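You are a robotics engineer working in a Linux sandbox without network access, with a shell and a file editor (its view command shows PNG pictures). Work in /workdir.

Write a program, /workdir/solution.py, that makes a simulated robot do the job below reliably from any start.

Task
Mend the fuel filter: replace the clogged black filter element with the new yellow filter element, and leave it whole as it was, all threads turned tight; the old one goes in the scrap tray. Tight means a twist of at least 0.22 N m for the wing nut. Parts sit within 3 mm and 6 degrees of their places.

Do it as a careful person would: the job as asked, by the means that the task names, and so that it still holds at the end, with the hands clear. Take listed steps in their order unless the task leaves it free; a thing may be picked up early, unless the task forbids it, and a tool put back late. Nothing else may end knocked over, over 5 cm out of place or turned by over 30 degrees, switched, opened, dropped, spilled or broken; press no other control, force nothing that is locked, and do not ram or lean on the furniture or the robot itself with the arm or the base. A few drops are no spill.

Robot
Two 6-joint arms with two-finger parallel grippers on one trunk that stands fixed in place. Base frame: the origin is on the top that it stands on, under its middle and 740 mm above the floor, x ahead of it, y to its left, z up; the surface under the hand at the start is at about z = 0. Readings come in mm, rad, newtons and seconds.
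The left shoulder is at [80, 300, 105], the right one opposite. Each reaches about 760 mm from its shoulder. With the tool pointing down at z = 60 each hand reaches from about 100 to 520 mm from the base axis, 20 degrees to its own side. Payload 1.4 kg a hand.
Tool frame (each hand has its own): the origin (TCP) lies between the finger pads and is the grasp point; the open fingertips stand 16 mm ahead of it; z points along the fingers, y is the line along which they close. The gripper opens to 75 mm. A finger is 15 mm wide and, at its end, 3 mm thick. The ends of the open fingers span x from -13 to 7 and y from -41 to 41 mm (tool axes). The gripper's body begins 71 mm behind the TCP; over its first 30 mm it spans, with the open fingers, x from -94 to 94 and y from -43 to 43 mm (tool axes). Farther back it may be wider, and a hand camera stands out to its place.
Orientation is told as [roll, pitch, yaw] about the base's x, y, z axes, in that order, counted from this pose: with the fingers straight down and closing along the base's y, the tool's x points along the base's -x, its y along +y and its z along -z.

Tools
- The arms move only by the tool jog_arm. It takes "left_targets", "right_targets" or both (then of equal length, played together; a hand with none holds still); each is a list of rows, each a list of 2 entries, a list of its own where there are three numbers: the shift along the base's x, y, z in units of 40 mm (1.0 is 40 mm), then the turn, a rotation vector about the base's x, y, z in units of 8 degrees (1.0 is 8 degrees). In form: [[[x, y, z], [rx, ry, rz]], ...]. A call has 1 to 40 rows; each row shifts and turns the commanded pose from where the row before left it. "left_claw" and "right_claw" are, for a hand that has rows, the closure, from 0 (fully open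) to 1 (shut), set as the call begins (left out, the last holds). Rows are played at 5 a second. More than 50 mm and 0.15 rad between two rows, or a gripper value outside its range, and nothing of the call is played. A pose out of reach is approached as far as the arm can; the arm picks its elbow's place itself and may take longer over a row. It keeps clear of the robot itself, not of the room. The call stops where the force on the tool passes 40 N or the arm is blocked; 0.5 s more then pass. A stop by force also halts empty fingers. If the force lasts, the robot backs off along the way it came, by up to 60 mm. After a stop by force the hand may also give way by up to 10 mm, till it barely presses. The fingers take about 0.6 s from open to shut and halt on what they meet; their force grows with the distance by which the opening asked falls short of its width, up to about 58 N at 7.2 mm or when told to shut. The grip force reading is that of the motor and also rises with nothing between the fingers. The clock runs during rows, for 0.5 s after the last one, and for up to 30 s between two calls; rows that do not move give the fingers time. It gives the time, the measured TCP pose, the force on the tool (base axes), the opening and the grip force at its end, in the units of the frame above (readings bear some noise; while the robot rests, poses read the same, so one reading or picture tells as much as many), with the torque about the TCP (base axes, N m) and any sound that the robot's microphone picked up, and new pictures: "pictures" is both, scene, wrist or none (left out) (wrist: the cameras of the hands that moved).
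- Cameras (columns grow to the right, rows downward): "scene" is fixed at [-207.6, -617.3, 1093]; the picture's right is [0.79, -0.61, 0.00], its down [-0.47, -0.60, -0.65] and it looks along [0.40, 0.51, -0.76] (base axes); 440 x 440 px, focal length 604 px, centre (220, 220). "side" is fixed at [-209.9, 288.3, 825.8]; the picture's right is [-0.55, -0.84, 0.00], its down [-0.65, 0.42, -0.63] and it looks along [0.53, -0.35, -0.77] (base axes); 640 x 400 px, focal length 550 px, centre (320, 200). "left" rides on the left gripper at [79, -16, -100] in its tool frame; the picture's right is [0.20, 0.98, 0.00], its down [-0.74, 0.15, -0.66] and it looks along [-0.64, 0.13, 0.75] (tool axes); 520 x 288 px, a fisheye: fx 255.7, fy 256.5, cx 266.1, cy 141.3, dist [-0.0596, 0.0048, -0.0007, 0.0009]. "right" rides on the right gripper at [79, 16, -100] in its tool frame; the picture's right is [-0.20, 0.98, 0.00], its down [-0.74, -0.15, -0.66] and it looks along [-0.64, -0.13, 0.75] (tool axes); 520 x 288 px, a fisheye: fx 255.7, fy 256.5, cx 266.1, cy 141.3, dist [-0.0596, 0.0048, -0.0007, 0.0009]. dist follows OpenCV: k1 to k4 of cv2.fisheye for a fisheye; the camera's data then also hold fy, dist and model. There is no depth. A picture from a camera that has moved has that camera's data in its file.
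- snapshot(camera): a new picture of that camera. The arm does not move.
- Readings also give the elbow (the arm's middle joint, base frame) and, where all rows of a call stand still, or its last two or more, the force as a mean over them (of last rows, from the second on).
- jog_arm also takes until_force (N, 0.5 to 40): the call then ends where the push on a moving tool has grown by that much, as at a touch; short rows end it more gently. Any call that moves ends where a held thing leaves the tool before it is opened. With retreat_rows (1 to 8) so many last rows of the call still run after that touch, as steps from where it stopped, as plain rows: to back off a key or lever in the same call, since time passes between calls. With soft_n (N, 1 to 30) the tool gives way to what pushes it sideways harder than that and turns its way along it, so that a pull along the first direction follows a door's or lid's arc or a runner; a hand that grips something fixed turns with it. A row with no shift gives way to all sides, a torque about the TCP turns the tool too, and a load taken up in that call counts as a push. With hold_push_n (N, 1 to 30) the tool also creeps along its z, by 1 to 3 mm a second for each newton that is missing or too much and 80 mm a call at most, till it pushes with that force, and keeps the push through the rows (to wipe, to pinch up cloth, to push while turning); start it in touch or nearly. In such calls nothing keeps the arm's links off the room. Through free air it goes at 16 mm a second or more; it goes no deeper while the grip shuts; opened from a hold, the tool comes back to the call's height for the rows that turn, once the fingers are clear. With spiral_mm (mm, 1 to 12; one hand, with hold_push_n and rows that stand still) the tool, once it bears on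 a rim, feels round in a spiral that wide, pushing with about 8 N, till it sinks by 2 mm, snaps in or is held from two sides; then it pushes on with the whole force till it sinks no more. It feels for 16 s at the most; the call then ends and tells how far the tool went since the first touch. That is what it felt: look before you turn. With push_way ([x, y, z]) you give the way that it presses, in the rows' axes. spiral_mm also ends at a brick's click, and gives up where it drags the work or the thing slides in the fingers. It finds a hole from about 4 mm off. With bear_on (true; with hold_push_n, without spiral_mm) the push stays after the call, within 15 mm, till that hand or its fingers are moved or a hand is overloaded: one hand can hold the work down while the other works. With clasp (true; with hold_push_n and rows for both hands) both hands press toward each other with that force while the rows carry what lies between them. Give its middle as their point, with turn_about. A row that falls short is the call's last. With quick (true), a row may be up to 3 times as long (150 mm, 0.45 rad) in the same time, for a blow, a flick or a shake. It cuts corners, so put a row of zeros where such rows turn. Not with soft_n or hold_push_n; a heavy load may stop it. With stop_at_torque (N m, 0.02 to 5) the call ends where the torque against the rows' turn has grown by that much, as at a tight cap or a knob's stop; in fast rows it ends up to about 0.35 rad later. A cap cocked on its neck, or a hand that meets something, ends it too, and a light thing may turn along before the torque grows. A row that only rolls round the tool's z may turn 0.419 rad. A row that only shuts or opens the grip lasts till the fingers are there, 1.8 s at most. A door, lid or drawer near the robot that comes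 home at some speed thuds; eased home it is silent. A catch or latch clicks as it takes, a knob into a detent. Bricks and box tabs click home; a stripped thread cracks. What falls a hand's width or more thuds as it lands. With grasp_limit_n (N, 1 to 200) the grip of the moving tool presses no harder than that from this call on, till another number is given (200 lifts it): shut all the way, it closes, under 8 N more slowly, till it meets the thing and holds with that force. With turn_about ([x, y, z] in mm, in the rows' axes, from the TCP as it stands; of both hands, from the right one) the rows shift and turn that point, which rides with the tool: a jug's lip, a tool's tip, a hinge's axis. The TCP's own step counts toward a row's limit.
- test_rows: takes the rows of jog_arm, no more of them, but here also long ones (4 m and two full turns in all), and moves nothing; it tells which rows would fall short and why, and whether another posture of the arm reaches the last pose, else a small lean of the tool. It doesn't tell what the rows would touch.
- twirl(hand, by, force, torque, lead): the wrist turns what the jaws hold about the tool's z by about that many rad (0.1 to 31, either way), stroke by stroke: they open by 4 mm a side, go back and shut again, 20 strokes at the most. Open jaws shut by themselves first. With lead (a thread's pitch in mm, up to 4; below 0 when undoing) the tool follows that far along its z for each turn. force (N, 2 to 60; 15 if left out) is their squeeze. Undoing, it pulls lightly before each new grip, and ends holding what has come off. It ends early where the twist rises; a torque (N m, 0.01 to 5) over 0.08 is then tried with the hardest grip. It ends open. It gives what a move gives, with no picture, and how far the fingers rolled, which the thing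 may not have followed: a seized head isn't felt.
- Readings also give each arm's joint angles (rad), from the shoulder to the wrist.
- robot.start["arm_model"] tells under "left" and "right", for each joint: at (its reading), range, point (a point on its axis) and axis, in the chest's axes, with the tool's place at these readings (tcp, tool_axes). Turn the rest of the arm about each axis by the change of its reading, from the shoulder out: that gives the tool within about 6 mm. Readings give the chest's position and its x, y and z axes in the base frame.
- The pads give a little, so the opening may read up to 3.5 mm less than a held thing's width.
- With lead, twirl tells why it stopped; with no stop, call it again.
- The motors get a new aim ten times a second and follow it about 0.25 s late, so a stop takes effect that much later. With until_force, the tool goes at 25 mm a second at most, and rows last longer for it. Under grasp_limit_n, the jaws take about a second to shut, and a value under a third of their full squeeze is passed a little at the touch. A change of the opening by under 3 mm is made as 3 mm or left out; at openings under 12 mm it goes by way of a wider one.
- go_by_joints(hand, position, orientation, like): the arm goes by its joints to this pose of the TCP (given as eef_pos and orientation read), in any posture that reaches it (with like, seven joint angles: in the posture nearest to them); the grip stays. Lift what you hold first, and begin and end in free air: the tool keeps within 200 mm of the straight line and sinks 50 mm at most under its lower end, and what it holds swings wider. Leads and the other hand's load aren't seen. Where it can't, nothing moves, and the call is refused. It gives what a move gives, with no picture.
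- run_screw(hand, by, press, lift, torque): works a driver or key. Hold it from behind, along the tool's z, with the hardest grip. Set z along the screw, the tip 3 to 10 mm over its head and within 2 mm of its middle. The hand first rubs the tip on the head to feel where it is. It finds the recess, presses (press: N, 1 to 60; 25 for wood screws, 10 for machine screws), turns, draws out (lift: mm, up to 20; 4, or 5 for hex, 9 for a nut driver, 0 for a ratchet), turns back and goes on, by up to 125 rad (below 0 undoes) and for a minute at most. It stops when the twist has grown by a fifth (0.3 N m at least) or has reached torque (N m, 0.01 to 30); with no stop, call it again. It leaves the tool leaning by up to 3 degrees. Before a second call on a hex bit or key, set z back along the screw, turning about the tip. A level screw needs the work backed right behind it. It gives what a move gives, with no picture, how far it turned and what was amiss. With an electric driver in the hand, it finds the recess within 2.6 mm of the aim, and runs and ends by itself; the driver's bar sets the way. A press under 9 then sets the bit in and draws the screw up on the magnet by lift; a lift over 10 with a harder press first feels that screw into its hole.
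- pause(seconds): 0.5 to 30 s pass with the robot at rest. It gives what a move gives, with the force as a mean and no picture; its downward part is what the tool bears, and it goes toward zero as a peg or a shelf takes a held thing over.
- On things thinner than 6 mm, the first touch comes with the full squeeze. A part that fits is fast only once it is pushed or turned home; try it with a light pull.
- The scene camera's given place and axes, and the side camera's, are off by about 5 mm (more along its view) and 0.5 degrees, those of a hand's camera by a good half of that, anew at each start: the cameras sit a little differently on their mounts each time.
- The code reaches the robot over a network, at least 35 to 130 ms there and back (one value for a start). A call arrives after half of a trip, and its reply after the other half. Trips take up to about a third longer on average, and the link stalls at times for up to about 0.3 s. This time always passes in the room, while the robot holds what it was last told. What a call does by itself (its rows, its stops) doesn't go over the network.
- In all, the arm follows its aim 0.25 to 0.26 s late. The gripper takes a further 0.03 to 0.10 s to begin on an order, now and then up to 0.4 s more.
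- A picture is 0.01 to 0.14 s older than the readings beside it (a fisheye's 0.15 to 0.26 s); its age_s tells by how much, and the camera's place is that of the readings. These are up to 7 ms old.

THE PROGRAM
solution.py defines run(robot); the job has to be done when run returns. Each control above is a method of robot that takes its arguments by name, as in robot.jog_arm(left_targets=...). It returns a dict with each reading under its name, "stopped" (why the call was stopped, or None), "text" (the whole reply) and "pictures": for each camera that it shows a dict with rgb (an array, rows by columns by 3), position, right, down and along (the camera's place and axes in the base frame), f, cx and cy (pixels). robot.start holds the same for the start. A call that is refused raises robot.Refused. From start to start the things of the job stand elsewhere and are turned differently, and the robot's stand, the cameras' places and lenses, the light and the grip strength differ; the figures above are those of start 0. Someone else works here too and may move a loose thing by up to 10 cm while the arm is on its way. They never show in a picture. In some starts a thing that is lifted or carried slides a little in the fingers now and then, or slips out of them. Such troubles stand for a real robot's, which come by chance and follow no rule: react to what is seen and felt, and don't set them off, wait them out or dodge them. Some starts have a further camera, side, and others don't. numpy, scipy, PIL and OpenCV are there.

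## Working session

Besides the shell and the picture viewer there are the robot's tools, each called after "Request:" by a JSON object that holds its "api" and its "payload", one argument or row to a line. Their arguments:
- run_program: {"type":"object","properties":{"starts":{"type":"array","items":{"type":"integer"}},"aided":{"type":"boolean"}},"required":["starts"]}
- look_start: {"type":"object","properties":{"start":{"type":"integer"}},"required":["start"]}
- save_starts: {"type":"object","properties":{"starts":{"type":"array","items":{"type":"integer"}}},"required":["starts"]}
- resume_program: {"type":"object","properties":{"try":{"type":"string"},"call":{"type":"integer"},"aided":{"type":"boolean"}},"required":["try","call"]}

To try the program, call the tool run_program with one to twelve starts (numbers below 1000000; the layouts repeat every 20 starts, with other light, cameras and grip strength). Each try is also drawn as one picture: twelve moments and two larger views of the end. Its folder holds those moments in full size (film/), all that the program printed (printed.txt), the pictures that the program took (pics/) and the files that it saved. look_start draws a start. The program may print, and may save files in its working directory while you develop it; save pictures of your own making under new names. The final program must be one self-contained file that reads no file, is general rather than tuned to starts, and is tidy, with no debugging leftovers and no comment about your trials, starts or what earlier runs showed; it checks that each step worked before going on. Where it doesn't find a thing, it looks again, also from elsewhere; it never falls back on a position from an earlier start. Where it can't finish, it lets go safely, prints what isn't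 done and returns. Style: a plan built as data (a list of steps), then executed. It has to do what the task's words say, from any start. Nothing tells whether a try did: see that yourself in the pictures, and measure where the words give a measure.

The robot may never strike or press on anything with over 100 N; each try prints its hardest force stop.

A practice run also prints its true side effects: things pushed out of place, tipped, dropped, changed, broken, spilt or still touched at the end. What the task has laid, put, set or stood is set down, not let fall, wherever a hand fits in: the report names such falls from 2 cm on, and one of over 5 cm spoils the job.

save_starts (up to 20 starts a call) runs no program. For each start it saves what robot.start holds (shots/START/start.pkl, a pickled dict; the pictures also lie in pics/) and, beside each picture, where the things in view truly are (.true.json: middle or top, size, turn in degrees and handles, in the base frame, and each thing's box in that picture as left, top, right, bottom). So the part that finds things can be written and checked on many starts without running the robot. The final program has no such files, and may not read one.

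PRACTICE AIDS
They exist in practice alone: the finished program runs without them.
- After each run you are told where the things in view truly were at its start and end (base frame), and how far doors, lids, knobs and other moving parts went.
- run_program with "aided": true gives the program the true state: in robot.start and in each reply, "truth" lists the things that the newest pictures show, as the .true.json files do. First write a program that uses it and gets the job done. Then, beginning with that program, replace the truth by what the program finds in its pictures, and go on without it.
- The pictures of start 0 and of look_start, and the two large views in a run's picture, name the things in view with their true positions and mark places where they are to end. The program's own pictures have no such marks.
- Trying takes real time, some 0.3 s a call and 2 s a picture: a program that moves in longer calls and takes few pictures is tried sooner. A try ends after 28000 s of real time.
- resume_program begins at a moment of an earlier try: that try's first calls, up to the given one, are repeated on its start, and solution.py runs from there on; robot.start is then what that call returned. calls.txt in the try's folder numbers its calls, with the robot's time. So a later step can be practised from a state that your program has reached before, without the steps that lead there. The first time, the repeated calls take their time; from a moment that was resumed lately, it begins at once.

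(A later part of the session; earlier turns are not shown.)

```bash
cd /workdir && sed -n 1,600p solution.py
```

```text
"""Replace the element of a fuel filter.

The filter is a stack on one stud: element, spring, lid, washer, wing nut. The parts are found by
fitting their outlines to the pictures. The filter's bolted base serves as the reference from which
each arm learns how far its hand truly is from where it is read. Lengths are in mm, angles in rad.
"""
from collections import namedtuple
from itertools import product
from typing import NamedTuple

import cv2
import numpy as np
from scipy.spatial import ConvexHull
from scipy.spatial.transform import Rotation

# ---------------------------------------------------------------------------------------- geometry

DEG = np.pi / 180
UP = np.array([0.0, 0.0, 1.0])
FINGERS_DOWN = np.diag([-1.0, 1.0, -1.0])
inv = np.linalg.inv
norm = np.linalg.norm


class Trouble(Exception):
    """A step could not be done."""


def turn(vector):
    return cv2.Rodrigues(np.asarray(vector, float))[0]


def turn_vector(matrix):
    return Rotation.from_matrix(matrix[:3, :3]).as_rotvec()


def frame(origin=(0, 0, 0), axes=None):
    pose = np.eye(4)
    pose[:3, 3] = origin
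    if axes is not None:
        pose[:3, :3] = axes
    return pose


def upright(origin, yaw=0.0):
    return frame(origin, turn(yaw * UP))


def carry(pose, points):
    return np.asarray(points, float) @ pose[:3, :3].T + pose[:3, 3]


def raised(pose, height):
    return frame(height * UP) @ pose


def motion(step, pivot):
    """The rigid motion that turns about pivot by step[3:] and shifts by step[:3]."""
    axes = turn(step[3:])
    return frame(pivot - axes @ pivot + step[:3], axes)


def step_between(a, b):
    """The shift and turn that take pose a to pose b."""
    return np.r_[b[:3, 3] - a[:3, 3], turn_vector(b[:3, :3] @ a[:3, :3].T)]


def wrapped(angle, period=2 * np.pi):
    return (angle + period / 2) % period - period / 2


def yaw_of(pose):
    return np.arctan2(pose[1, 0], pose[0, 0])


def tilt_of(pose):
    return np.arccos(np.clip(pose[2, 2], -1, 1))


def spread(*sigmas):
    return np.diag(np.square(np.maximum(sigmas, 1e-5)))


# ------------------------------------------------------------------------------------------ shapes

def segment(a, b, count):
    """Points along a straight edge, and their tangents."""
    a, b = np.asarray(a, float), np.asarray(b, float)
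    share = (np.arange(count) + 0.5) / count
    return a + np.outer(share, b - a), np.tile((b - a) / norm(b - a), (count, 1))


class Lathe:
    """A solid of revolution, given by its (radius, height) profile from the bottom up."""

    def __init__(self, profile, rings=(), plain=()):
        self.profile = np.array(profile, float)
        self.rings = []
        for radius, z in [p for i, p in enumerate(profile) if i not in plain] + list(rings):
            a = np.linspace(0, 2 * np.pi, 72 if radius > 18 else 36 if radius > 7 else 20, endpoint=False)
            self.rings.append((np.c_[radius * np.cos(a), radius * np.sin(a), 0 * a + z],
                               np.c_[-np.sin(a), np.cos(a), 0 * a]))

    def edges(self, eye):
        found = list(self.rings)
        for (r0, z0), (r1, z1) in zip(self.profile[:-1], self.profile[1:]):
            if z1 - z0 < 3:
                continue
            cosine = (r0 + (r1 - r0) * (eye[2] - z0) / (z1 - z0)) / max(norm(eye[:2]), 1e-6)
            for side in (-1, 1) if abs(cosine) < 1 else ():
                a = np.arctan2(eye[1], eye[0]) + side * np.arccos(cosine)
                out = np.array([np.cos(a), np.sin(a)])
                found.append(segment([*r0 * out, z0], [*r1 * out, z1], int(2 + (z1 - z0) / 3)))
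        return found

    def hides(self, points, eye, skin=0.12):
        ray = eye - points
        rise = np.where(abs(ray[:, 2]) < 1e-6, 1e-6, ray[:, 2])
        hidden = np.zeros(len(points), bool)
        for (r0, z0), (r1, z1) in zip(self.profile[:-1], self.profile[1:]):
            if z1 - z0 < 2 * skin:
                continue
            ends = (np.array([[z0 + 0.01], [z1 - 0.01]]) - points[:, 2]) / rise
            first, last = np.maximum(ends.min(0), 0), np.minimum(ends.max(0), 1)
            slope = (r1 - r0) / (z1 - z0)
            radius, growth = r0 - skin + slope * (points[:, 2] - z0), slope * rise
            a = (ray[:, :2] ** 2).sum(1) - growth ** 2
            b = (points * ray)[:, :2].sum(1) - radius * growth
            c = (points[:, :2] ** 2).sum(1) - radius ** 2
            t = np.stack([first, last, np.clip(-b / np.maximum(a, 1e-9), first, last)])
            hidden |= (first < last) & ((a * t * t + 2 * b * t + c).min(0) < 0)
        return hidden


class Hull:
    """A convex solid; lines names the edges that show, as (corner, corner, number of points)."""

    def __init__(self, corners, lines=()):
        self.faces = np.unique(ConvexHull(corners).equations.round(6), axis=0)
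        self.lines = [segment(corners[i], corners[j], count) for i, j, count in lines]

    def edges(self, eye):
        return self.lines

    def hides(self, points, eye, skin=0.1):
        outside = points @ self.faces[:, :3].T + self.faces[:, 3] + skin
        rate = (eye - points) @ self.faces[:, :3].T
        t = -outside / np.where(abs(rate) < 1e-9, 1e-9, rate)
        return np.where(rate < 0, t, 0).max(1).clip(0) < np.where(rate >= 0, t, 1).min(1).clip(None, 1)


class Lines:
    """Edges that hide nothing."""

    def __init__(self, lines):
        self.lines = lines

    def edges(self, eye):
        return self.lines

    def hides(self, points, eye):
        return np.zeros(len(points), bool)


class Placed:
    """A whole shape at a pose, as one solid of a larger shape."""

    def __init__(self, shape, pose):
        self.shape, self.pose, self.back = shape, pose, inv(pose)

    def edges(self, eye):
        return [(carry(self.pose, points), tangents @ self.pose[:3, :3].T)
                for solid in self.shape for points, tangents in solid.edges(carry(self.back, eye))]

    def hides(self, points, eye):
        return np.any([solid.hides(carry(self.back, points), carry(self.back, eye)) for solid in self.shape], 0)


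def all_edges(shape, eye=1e5 * UP):
    return [np.vstack(a) for a in zip(*[edge for solid in shape for edge in solid.edges(eye)])]


def visible_edges(shape, eye):
    points, tangents = all_edges(shape, eye)
    seen = ~np.any([solid.hides(points, eye) for solid in shape], axis=0)
    return points[seen], tangents[seen]


def box(low, high):
    return Hull([(x, y, z) for x in (low[0], high[0]) for y in (low[1], high[1]) for z in (low[2], high[2])])


def prism(outline, z0, z1, count, with_foot=False):
    n = len(outline)
    lines = [(k + i, k + (i + 1) % n, count) for k in ((0, n) if with_foot else (n,)) for i in range(n)]
    return Hull([(*p, z) for z in (z0, z1) for p in outline], lines)


def hexagon(x, y, radius):
    return [(x + radius * np.cos(a), y + radius * np.sin(a)) for a in np.arange(6) * np.pi / 3]


def finger_outline(opening, eye):
    """The fingers' outline, in the tool frame, as the hand's own camera sees it."""
    corners = np.array([(6.6, 0.1, 16), (7.15, 0.95, -20), (6.6, 2.83, 16), (6.85, 7.5, -11),
                        (6.87, 25.7, -55), (-6.8, 0.1, 16), (-53, 2.15, -40)])
    lines = []
    for side in (-1, 1):
        at = (corners + [0, opening / 2, 0]) * [1, side, 1]
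        inner = [(0, 5, 5), (5, 6, 16)] if side * eye[1] < opening / 2 else [(0, 1, 12)]
        lines += [segment(at[i], at[j], n) for i, j, n in [(0, 2, 4), (2, 3, 12), (3, 4, 16)] + inner]
    return [Lines(lines)]


def finger_bodies(opening):
    """What the fingers hide, with a small margin."""
    tip = [(x, y, 17) for x in (-7.5, 7.5) for y in (-0.7, 3.8)]
    knee = [(x, y, -11) for x in (-31, 7.5) for y in (-0.3, 8.5)]
    root = [(x, y, -75) for x in (-84, 7.5) for y in (0, 35)]
    return [Hull((np.array(piece) + [0, opening / 2, 0]) * [1, side, 1])
            for side in (-1, 1) for piece in (tip + knee, knee + root)]


def wing(side):
    outline = [(8.3, 3.3), (13, 3), (21.1, 14), (18.7, 19.5), (16.3, 20.6), (11.5, 19.5), (8.3, 13.5)]
    corners = [(side * x, y, z) for y in (-1.87, 1.87) for x, z in outline]
    return Hull(corners, [(k + i, k + i + 1, n) for k in (0, 7) for i, n in enumerate((2, 9, 3, 3, 3, 4))])


def square(half, z, count):
    """The straight parts of a level square with round corners."""
    side = [(half, -48, 0), (half, 48, 0)]
    return Lines([segment(*carry(upright(z * UP, k * np.pi / 2), side), count) for k in range(4)])


CORNERS = ((1, 1), (-1, 1), (-1, -1), (1, -1))
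STUD_TOP = 122.0
PITCH = 1.25
TRAY_FLOOR = 4.0
BASE = ([prism([(59.8 * a, 49.8 * b) for a, b in CORNERS], 0, 9.8, 30, with_foot=True)]
        + [prism(hexagon(48.4 * a, 38.6 * b, 7.15), 9.8, 15.4, 2) for a, b in CORNERS]
        + [Lathe([(32.75, 9.8), (32.75, 44)], rings=[(29, 44)]),
           Lathe([(3.9, 44), (3.9, STUD_TOP)], plain=[0])]
        + [box((30 * side, -10, 15), (46 * side, 10, 35)) for side in (-1, 1)]
        + [box((46 * side, -6, 19), (60 * side, 6, 31)) for side in (-1, 1)])


class Kind(NamedTuple):
    """What is known of a thing beforehand."""
    shape: list                 # solids that stand on z = 0
    radius: float
    height: float
    period: float = 0           # the turn after which it looks the same; 0 if it is round
    paint: tuple = None         # a coloured band: radius, from height, to height, range of hues or None for grey
    seat: float = 0             # the height of its foot in the whole filter
    bore: float = 0             # the height in it where the stud enters its hole
    width: float = 0            # between the fingers
    hold: float = 0             # how far over its foot the fingertips take it
    waist: tuple = None         # the width and the height in it by which it is taken when it has toppled
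    topples: tuple = ()         # the tilts at which it can lie
    tilt: float = 0             # of a lying thing: its tilt
    rest: object = np.eye(4)    # of a lying thing: the pose of its upright shape within this one


OLD, NEW, SPRING, LID, WASHER, NUT = "old element", "new element", "spring", "lid", "washer", "wing nut"
TRAY, FILTER = "scrap tray", "filter"
ELEMENT = Kind([Lathe([(27, 0), (27, 2.9), (26.2, 2.9), (26.2, 47.1), (27, 47.1), (27, 50)],
                      rings=[(5.3, 50)], plain=[2, 3])], 27, 50,
               seat=18, width=54, hold=30, waist=(54, 25), topples=(90 * DEG,))
KINDS = {
    OLD: ELEMENT,
    NEW: ELEMENT._replace(paint=(27, 8, 42, (25, 65))),
    SPRING: Kind([Lathe([(8.2, 0.8), (8.2, 15.2)], rings=[(6, 15.2)])], 9, 16, seat=68, width=17.5, hold=4),
    LID: Kind([Lathe([(34, 0), (34, 3.7), (32.6, 3.7), (32.6, 34.7), (27.1, 44), (12.5, 45.1), (12.5, 57)],
                     rings=[(5, 57)], plain=[2])], 34, 57,
              seat=44, bore=42, width=24.8, hold=47, waist=(66, 27), topples=(137 * DEG, 92 * DEG)),
    WASHER: Kind([Lathe([(11.2, 0), (11.2, 8)], rings=[(4.9, 8)])], 11.5, 8, seat=101, width=22.4, hold=2.5),
    NUT: Kind([Lathe([(8.75, 0), (8.75, 12.4)], rings=[(5.1, 12.4)]), wing(1), wing(-1)], 20.5, 21,
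              period=np.pi, paint=(8, 3, 11, (25, 65)), seat=109.2, width=18, hold=3),
    TRAY: Kind([square(59, 30, 30), square(56.5, 2, 15)], 80, 30, period=np.pi / 2, paint=(25, 20, 30, None)),
}
KINDS[FILTER] = Kind(BASE + [Placed(KINDS[name].shape, frame(KINDS[name].seat * UP)) for name in (LID, WASHER)],
                     78, 130, period=np.pi, paint=(33, 15, 38, (-25, 26)))


def resting_height(name):
    """Where a part comes to rest when it is put on the stud: the nut stops at the start of the thread."""
    return 116.6 if name == NUT else KINDS[name].seat


def lying(kind, tilt):
    """A toppled part as a kind of its own. Its waist is over the origin, and its top points along -x."""
    width, height = kind.waist
    rest = frame(axes=turn([0, -tilt, 0])) @ upright(-height * UP, np.pi / 2)
    points = carry(rest, all_edges(kind.shape)[0])
    low, high = points[:, 2].min(), points[:, 2].max()
    rest = raised(rest, -low)
    return kind._replace(shape=[Placed(kind.shape, rest)], radius=norm(points[:, :2], axis=1).max(), height=high - low,
                         period=np.pi if 2 * height == kind.height else 2 * np.pi,
                         width=width, hold=-low, tilt=tilt, rest=rest)


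# ------------------------------------------------------------------------------------------ vision

Fit = namedtuple("Fit", "pose step information score count")


class View:
    """One picture with the pose of its camera. screens lists the (shape, pose) of what blocks it."""

    def __init__(self, picture, pose=None, screens=()):
        self.lens = picture
        self.pose = self.given_pose(picture) if pose is None else pose
        self.screens = list(screens)
        self.anchoring = 0.0
        self.rgb = cv2.GaussianBlur(picture["rgb"].astype(np.float32), (0, 0), 0.6)
        self.rgb *= 190 / max(np.percentile(self.rgb, 95), 60)
        self.slopes = [cv2.Scharr(self.rgb, -1, *order) / 32 for order in ((1, 0), (0, 1))]
        self.focal = np.array([picture["f"], picture.get("fy", picture["f"])])
        self.centre = np.array([picture["cx"], picture["cy"]]) - 0.5
        self.fisheye = picture.get("model") == "fisheye"

    @property
    def anchored(self):
        """Whether the camera's pose has been confirmed by a fixed shape in the picture."""
        return self.anchoring >= 0.3

    @staticmethod
    def given_pose(picture):
        u, _, v = np.linalg.svd(np.array([picture["right"], picture["down"], picture["along"]]).T)
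        return frame(picture["position"], u @ v)

    def pixels(self, points):
        p = (points - self.pose[:3, 3]) @ self.pose[:3, :3]
        if self.fisheye:
            off_axis = np.maximum(np.hypot(p[..., 0], p[..., 1]), 1e-9)
            angle = np.arctan2(off_axis, p[..., 2])
            scale = angle * np.polyval([*self.lens["dist"][::-1], 1], angle ** 2) / off_axis
        else:
            scale = 1 / np.maximum(p[..., 2], 1)
        return self.centre + self.focal * p[..., :2] * scale[..., None]

    def contains(self, pixels):
        size = np.array(self.rgb.shape[1::-1])
        inside = ((pixels > 2) & (pixels < size - 3)).all(-1)
        return inside & (norm(pixels - self.centre, axis=-1) < 0.97 * self.focal[0]) if self.fisheye else inside

    def screened(self, points, screens=()):
        hidden = np.zeros(len(points), bool)
        for shape, pose in [*self.screens, *screens]:
            back = inv(pose)
            local, eye = carry(back, points), carry(back, self.pose[:3, 3])
            for solid in shape:
                hidden |= solid.hides(local, eye)
        return hidden

    @staticmethod
    def sample(image, pixels, method=cv2.INTER_LINEAR):
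        return cv2.remap(image, np.clip(pixels, -9, 2000).astype(np.float32), None, method)

    def outline(self, shape, pose, screens=()):
        """The edge points of a shape that the camera can see: in space, in pixels, and their normals."""
        points, tangents = visible_edges(shape, carry(inv(pose), self.pose[:3, 3]))
        points, tangents = carry(pose, points), tangents @ pose[:3, :3].T
        pixels = self.pixels(points)
        along = self.pixels(points + 0.1 * tangents) - pixels
        normals = along[:, ::-1] * [-1, 1] / (norm(along, axis=1, keepdims=True) + 1e-9)
        seen = self.contains(pixels) & ~self.screened(points, screens)
        return points[seen], pixels[seen], normals[seen]

    def contrast(self, pixels, normals, method=cv2.INTER_LINEAR):
        """How strong an edge with each point's normal is at that point's trial pixels."""
        gx, gy = (self.sample(s, pixels, method) for s in self.slopes)
        nx, ny = normals[:, None, :1], normals[:, None, 1:]
        across = np.sqrt(np.square(gx * nx + gy * ny).mean(-1))
        along = np.sqrt(np.square(gy * nx - gx * ny).mean(-1))
        return across, along

    def nearest_edges(self, pixels, normals, reach):
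        """For each point, the distance along its normal to the likeliest edge, and a weight."""
        offsets = np.arange(-reach - 0.5, reach + 0.51, 0.5)
        g, along = self.contrast(pixels[:, None] + normals[:, None] * offsets[:, None], normals, cv2.INTER_CUBIC)
        peak = (g[:, 1:-1] >= g[:, :-2]) & (g[:, 1:-1] > g[:, 2:]) & (g > 1.3 * along)[:, 1:-1]
        best = (np.sqrt(g[:, 1:-1]) * peak * np.exp(-0.72 * (offsets[1:-1] / reach) ** 2)).argmax(1)
        rows = np.arange(len(pixels))
        a, b, c = (g[rows, best + k] for k in range(3))
        found = peak[rows, best]
        fine = found * 0.25 * (a - c) / np.minimum(a - 2 * b + c, -1e-6)
        return offsets[best + 1] + fine, found * b * b / (b * b + 9)

    def level_edges(self, grid):
        """The edges on a level grid of points in space, as complex numbers of twice their direction."""
        pixels = self.pixels(grid)
        flat = self.sample(self.rgb, pixels)
        slope = (cv2.Scharr(flat, -1, 1, 0) + 1j * cv2.Scharr(flat, -1, 0, 1)) / 32
        pixel_step = np.sqrt(sum(np.square(np.gradient(pixels, axis=k)).sum(-1) for k in (0, 1)) / 2)
        field = (slope ** 2).mean(-1) / ((abs(slope) ** 2).mean(-1) + 16 * np.clip(pixel_step, 0.5, 1.5) ** 2)
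        coarse = grid[::3, ::3]
        blocked = self.screened(coarse.reshape(-1, 3)).reshape(coarse.shape[:2]).astype(np.uint8)
        blocked = cv2.resize(cv2.dilate(blocked, None), grid.shape[1::-1], interpolation=cv2.INTER_NEAREST)
        return (field * self.contains(pixels) * (1 - blocked)).astype(np.complex64)

    def clutter(self, centre, radius):
        """The share of a disc on the table that shows edges."""
        grid = level_grid(centre, radius, 1.0)
        return (abs(self.level_edges(grid)) > 0.6)[norm(grid - centre, axis=-1) < radius].mean()

    def level_votes(self, shape, grid, yaws):
        """How well a shape's level edges fit, for each yaw and each point of a level grid."""
        cell = grid[0, 1, 0] - grid[0, 0, 0]
        points, tangents = visible_edges(shape, 1e5 * UP)
        level = abs(tangents[:, 2]) < 0.1
        places, ways = (a[level, 0] + 1j * a[level, 1] for a in (points / cell, tangents))
        heights = np.round(points[level, 2])
        half = int(abs(places).max()) + 1
        votes = np.zeros((len(yaws), *grid.shape[:2]), np.float32)
        for z in np.unique(heights):
            field = self.level_edges(grid + z * UP)
            for vote, spin in zip(votes, np.exp(1j * np.asarray(yaws))):
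                at = np.round(places[heights == z] * spin) + half * (1 + 1j)
                kernel = np.zeros((2 * half + 1, 2 * half + 1), np.complex64)
                np.add.at(kernel, (at.imag.astype(int), at.real.astype(int)), -(ways[heights == z] * spin) ** 2)
                vote += cv2.filter2D(field.real, -1, kernel.real) + cv2.filter2D(field.imag, -1, kernel.imag)
        return votes / len(places)

    def outline_votes(self, shape, grid, yaws):
        """The same by a shape's whole outline, which is worked out anew for each tile of the grid."""
        votes = np.zeros((len(yaws), *grid.shape[:2]), np.float32)
        size = int(55 / (grid[0, 1, 0] - grid[0, 0, 0]))
        for tile in product([slice(k, k + size) for k in range(0, len(grid), size)], repeat=2):
            places = grid[tile].reshape(-1, 3)
            middle = places.mean(0)
            for vote, yaw in zip(votes, yaws if self.contains(self.pixels(middle)) else ()):
                points, _, normals = (a[::3] for a in self.outline(shape, upright(middle, yaw)))
                if len(points):
                    across, along = np.square(self.contrast(self.pixels(points[:, None] + places - middle), normals))
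                    vote[tile].flat = ((across - along) / (across + along + 16)).sum(0)
        return votes

    def hue_share(self, paint, pose):
        """The share of a painted band round a thing that shows its hue; None if it is hidden."""
        radius, low, high, hues = paint
        eye = carry(inv(pose), self.pose[:3, 3])
        a, z = np.meshgrid(np.arctan2(eye[1], eye[0]) + np.linspace(-1, 1, 15), np.linspace(low, high, 5))
        points = carry(pose, np.c_[radius * np.cos(a.ravel()), radius * np.sin(a.ravel()), z.ravel()])
        pixels = self.pixels(points)
        seen = self.contains(pixels) & ~self.screened(points)
        if seen.mean() < 0.3:
            return None
        hue, saturation, _ = cv2.cvtColor(self.sample(self.rgb, pixels[seen, None]), cv2.COLOR_RGB2HSV).T
        if hues is None:
            return (saturation < 0.33).mean()
        return (((hue - hues[0]) % 360 < hues[1] - hues[0]) & (saturation > 0.43)).mean()

    def refine(self, shape, pose, prior, pivot, screens, step, reaches):
        stiffness = inv(prior)
        for reach in reaches:
            points, pixels, normals = self.outline(shape, motion(step, pivot) @ pose, screens)
            if len(points) < 12:
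                return Fit(pose, np.zeros(6), np.zeros((6, 6)), 0.0, 0)
            gap, weight = self.nearest_edges(pixels, normals, reach)
            pull = np.stack([((self.pixels(points + 0.01 * e) - pixels) * normals).sum(1) * 100
                             for e in np.eye(3)], 1)
            slope = np.c_[pull, np.cross(points - pivot - step[:3], pull)]
            change = np.zeros(6)
            for _ in range(4):
                trust = 2 * weight / (1 + ((gap - slope @ change) / max(0.35, reach / 5)) ** 2)
                information = slope.T @ (slope * trust[:, None])
                change = np.linalg.solve(information + stiffness, slope.T @ (trust * gap) - stiffness @ step)
            step = step + change
        score = (weight * np.exp(-2 * (gap - slope @ change) ** 2)).mean()
        return Fit(motion(step, pivot) @ pose, step, information, score, len(points))

    def fit(self, shape, pose, prior, pivot=None, screens=(), tries=3):
        """Fit a shape to the picture, starting from a pose whose error has the covariance prior."""
        pivot = pose[:3, 3] if pivot is None else pivot
        points, pixels, normals = self.outline(shape, pose, screens)
        if len(points) < 12:
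            return Fit(pose, np.zeros(6), np.zeros((6, 6)), 0.0, 0)
        middle = points.mean(0)
        pull = (self.pixels(middle + np.eye(3)) - self.pixels(middle)).T
        slope = np.c_[pull, np.cross(middle - pivot, pull)]
        blur = slope @ prior @ slope.T + 0.05 * np.eye(2)
        span = int(min(3.5 * np.sqrt(blur.diagonal().max()), 65))
        grid = np.mgrid[-span:span + 1, -span:span + 1].reshape(2, -1).T
        rarity = (grid @ inv(blur) * grid).sum(1)
        grid, rarity = grid[rarity < 13], rarity[rarity < 13]
        few = slice(None, None, 1 + len(points) // 200)
        across, along = self.contrast(pixels[few, None] + grid, normals[few])
        edge = np.maximum(across - along, 0)
        merit = (edge / (edge + 4)).mean(0) - 0.003 * rarity
        fits = []
        while len(fits) < tries and merit.max() > 0:
            shift = grid[merit.argmax()]
            merit[(norm(grid - shift, axis=1) < 4) | (merit < 0.75 * merit.max())] = 0
            start = prior @ slope.T @ inv(blur) @ shift
            reaches = (6, 5, 4, 3, 3, 2, 2, 1.5, 1.5) if span > 12 else (3, 2, 2, 1.5, 1.5)
            fits.append(self.refine(shape, pose, prior, pivot, screens, start, reaches))
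        if not fits:
            return Fit(pose, np.zeros(6), np.zeros((6, 6)), 0.0, len(points))
        return max(fits, key=lambda f: f.score - 0.003 * f.step @ inv(prior) @ f.step)

    def match(self, kind, pose, prior):
        """Fit a thing; a wrong colour spoils the score."""
        fit = self.fit(kind.shape, pose, prior)
        share = kind.paint and self.hue_share(kind.paint, fit.pose @ kind.rest)
        return fit if share is None or share > 0.25 else fit._replace(score=0.0)


def level_grid(centre, span, cell):
    steps = np.arange(-span, span + cell / 2, cell)
    return np.stack(np.meshgrid(steps + centre[0], steps + centre[1], [0.0]), -1)[:, :, 0]


def search(views, kind, centre, span, odds_on=None, slack=4):
    """Where a thing rests on the table, by several views that agree within slack mm. odds_on tells for a grid
    how likely each place is. Returns the weight of the evidence, and the pose or None if it is not seen."""
    coarseness = 1.6 if kind.tilt else 1.0
    cell = coarseness * (2.0 if kind.radius > 25 else 1.25)
    grid = level_grid(centre, span, cell)
    yaws = np.arange(0, kind.period or 0.01, min(coarseness * 6 / kind.radius, 0.4))
    window = np.ones((2 * round(slack / cell) + 1,) * 2)
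    poll = View.outline_votes if kind.tilt else View.level_votes
    votes = sum(np.array([cv2.dilate(v, window) + 0.2 * v for v in poll(view, kind.shape, grid, yaws)]).clip(0) ** 2
                for view in views)
    odds = odds_on(grid) if odds_on else np.ones(grid.shape[:2])
    merit = votes.max(0) * odds
    whole = len(visible_edges(kind.shape, np.array([400.0, 300.0, 500.0]))[0])
    best, most = None, 0.08
    for _ in range(5):
        row, column = np.unravel_index(merit.argmax(), merit.shape)
        guess = upright(grid[row, column], yaws[votes[:, row, column].argmax()])
        merit[norm(grid - guess[:3, 3], axis=-1) < kind.radius + 8] = 0
        fits = [view.match(kind, guess, spread(slack, slack, 1, 0, 0, 4 / kind.radius)) for view in views]
        weights = np.array([max(fit.score - 0.35, 0.0) * min(fit.count / whole, 1) ** 2 for fit in fits])
        weights *= odds[row, column]
        if weights.sum() > most:
            places = np.array([fit.pose[:3, 3] for fit in fits])
            middle = fits[(norm(places - places[:, None], axis=-1) @ weights).argmin()].pose
            best, most = upright(middle[:3, 3] * [1, 1, 0], yaw_of(middle)), weights.sum()
    return most, best

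# --------------------------------------------------------------------------------------------- arm

FULL_OPENING = 75.0
ELBOW, WRIST = 2, 3
FINGERTIP = np.array([0.0, 0.0, 16.0])
HAND_WEIGHT_AT = np.array([-40.0, 0.0, -110.0])
LEANS = np.arange(0.05, 0.71, 0.05)
FINGERS_SEEN, LANDMARK_SEEN = 0.48, 0.35


def hand_pose(tips, yaw, lean=0.0):
    """The tool pose with the fingertips at tips, facing yaw, the fingers leaning ahead by lean."""
    axes = turn(yaw * UP) @ turn([0, -lean, 0]) @ FINGERS_DOWN
    return frame(np.asarray(tips, float) - axes @ FINGERTIP, axes)


class Arm:
    """One arm, moved in true poses. It keeps a running estimate of the errors of its readings:
    joint zeros (6), sag under weight (4), the pose of its foot (6) and of its fingers (6)."""

    def __init__(self, robot, side):
        self.robot, self.side = robot, side
        model = robot.start["arm_model"][side]
        self.used = [i for i, axis in enumerate(model["axis"]) if any(axis)]
        self.zero, self.limits, self.points, self.axes = (
            np.array(model[key], float)[self.used] for key in ("at", "range", "point", "axis"))
        self.axes /= norm(self.axes, axis=1, keepdims=True)
        self.chest = frame(robot.start["chest position"], np.transpose(robot.start["chest axes"]))
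        self.tool = frame(model["tcp"], Rotation.from_matrix(np.transpose(model["tool_axes"])).as_matrix())
        self.foot = carry(self.chest, self.points[0]) * [1, 1, 0]
        self.errors = np.r_[np.zeros(6), np.array([0.35, 0.85, 1, 1]) * DEG, np.zeros(12)]
        self.doubt = spread(*np.array([0.5, 0.8, 0.8, 3, 1.5, 2.5, 0.4, 0.3, 2, 2]) * DEG,
                            8, 6, 4, 0.8 * DEG, 0.8 * DEG, 1 * DEG, 0.4, 0.4, 1, *[0.2 * DEG] * 3)
        self.reply = self.joints = self.read = self.opening = self.gripped = None
        self.felt = []
        self.take_in(robot.start)
        self.aim = self.read
        self.mount = inv(self.read) @ View.given_pose(robot.start["pictures"][side])

    def take_in(self, reply):
        self.reply = reply
        self.joints = np.array(self.reading("joint angles"))[self.used]
        axes = Rotation.from_euler("xyz", self.reading("orientation")).as_matrix() @ FINGERS_DOWN
        self.read = frame(self.reading("eef_pos"), axes)
        self.opening = self.reading("gripper_width")

    def reading(self, name):
        return self.reply[f"{self.side}_{name}"]

    def forward(self, joints):
        """The tool pose as it is read at these joint angles, and its Jacobian."""
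        pose, points, axes = self.chest, [], []
        for point, axis, angle in zip(self.points, self.axes, joints - self.zero):
            points.append(carry(pose, point))
            axes.append(pose[:3, :3] @ axis)
            pose = pose @ motion(np.r_[0, 0, 0, axis * angle], point)
        pose = pose @ self.tool
        return pose, np.c_[np.cross(axes, pose[:3, 3] - points), axes].T
```

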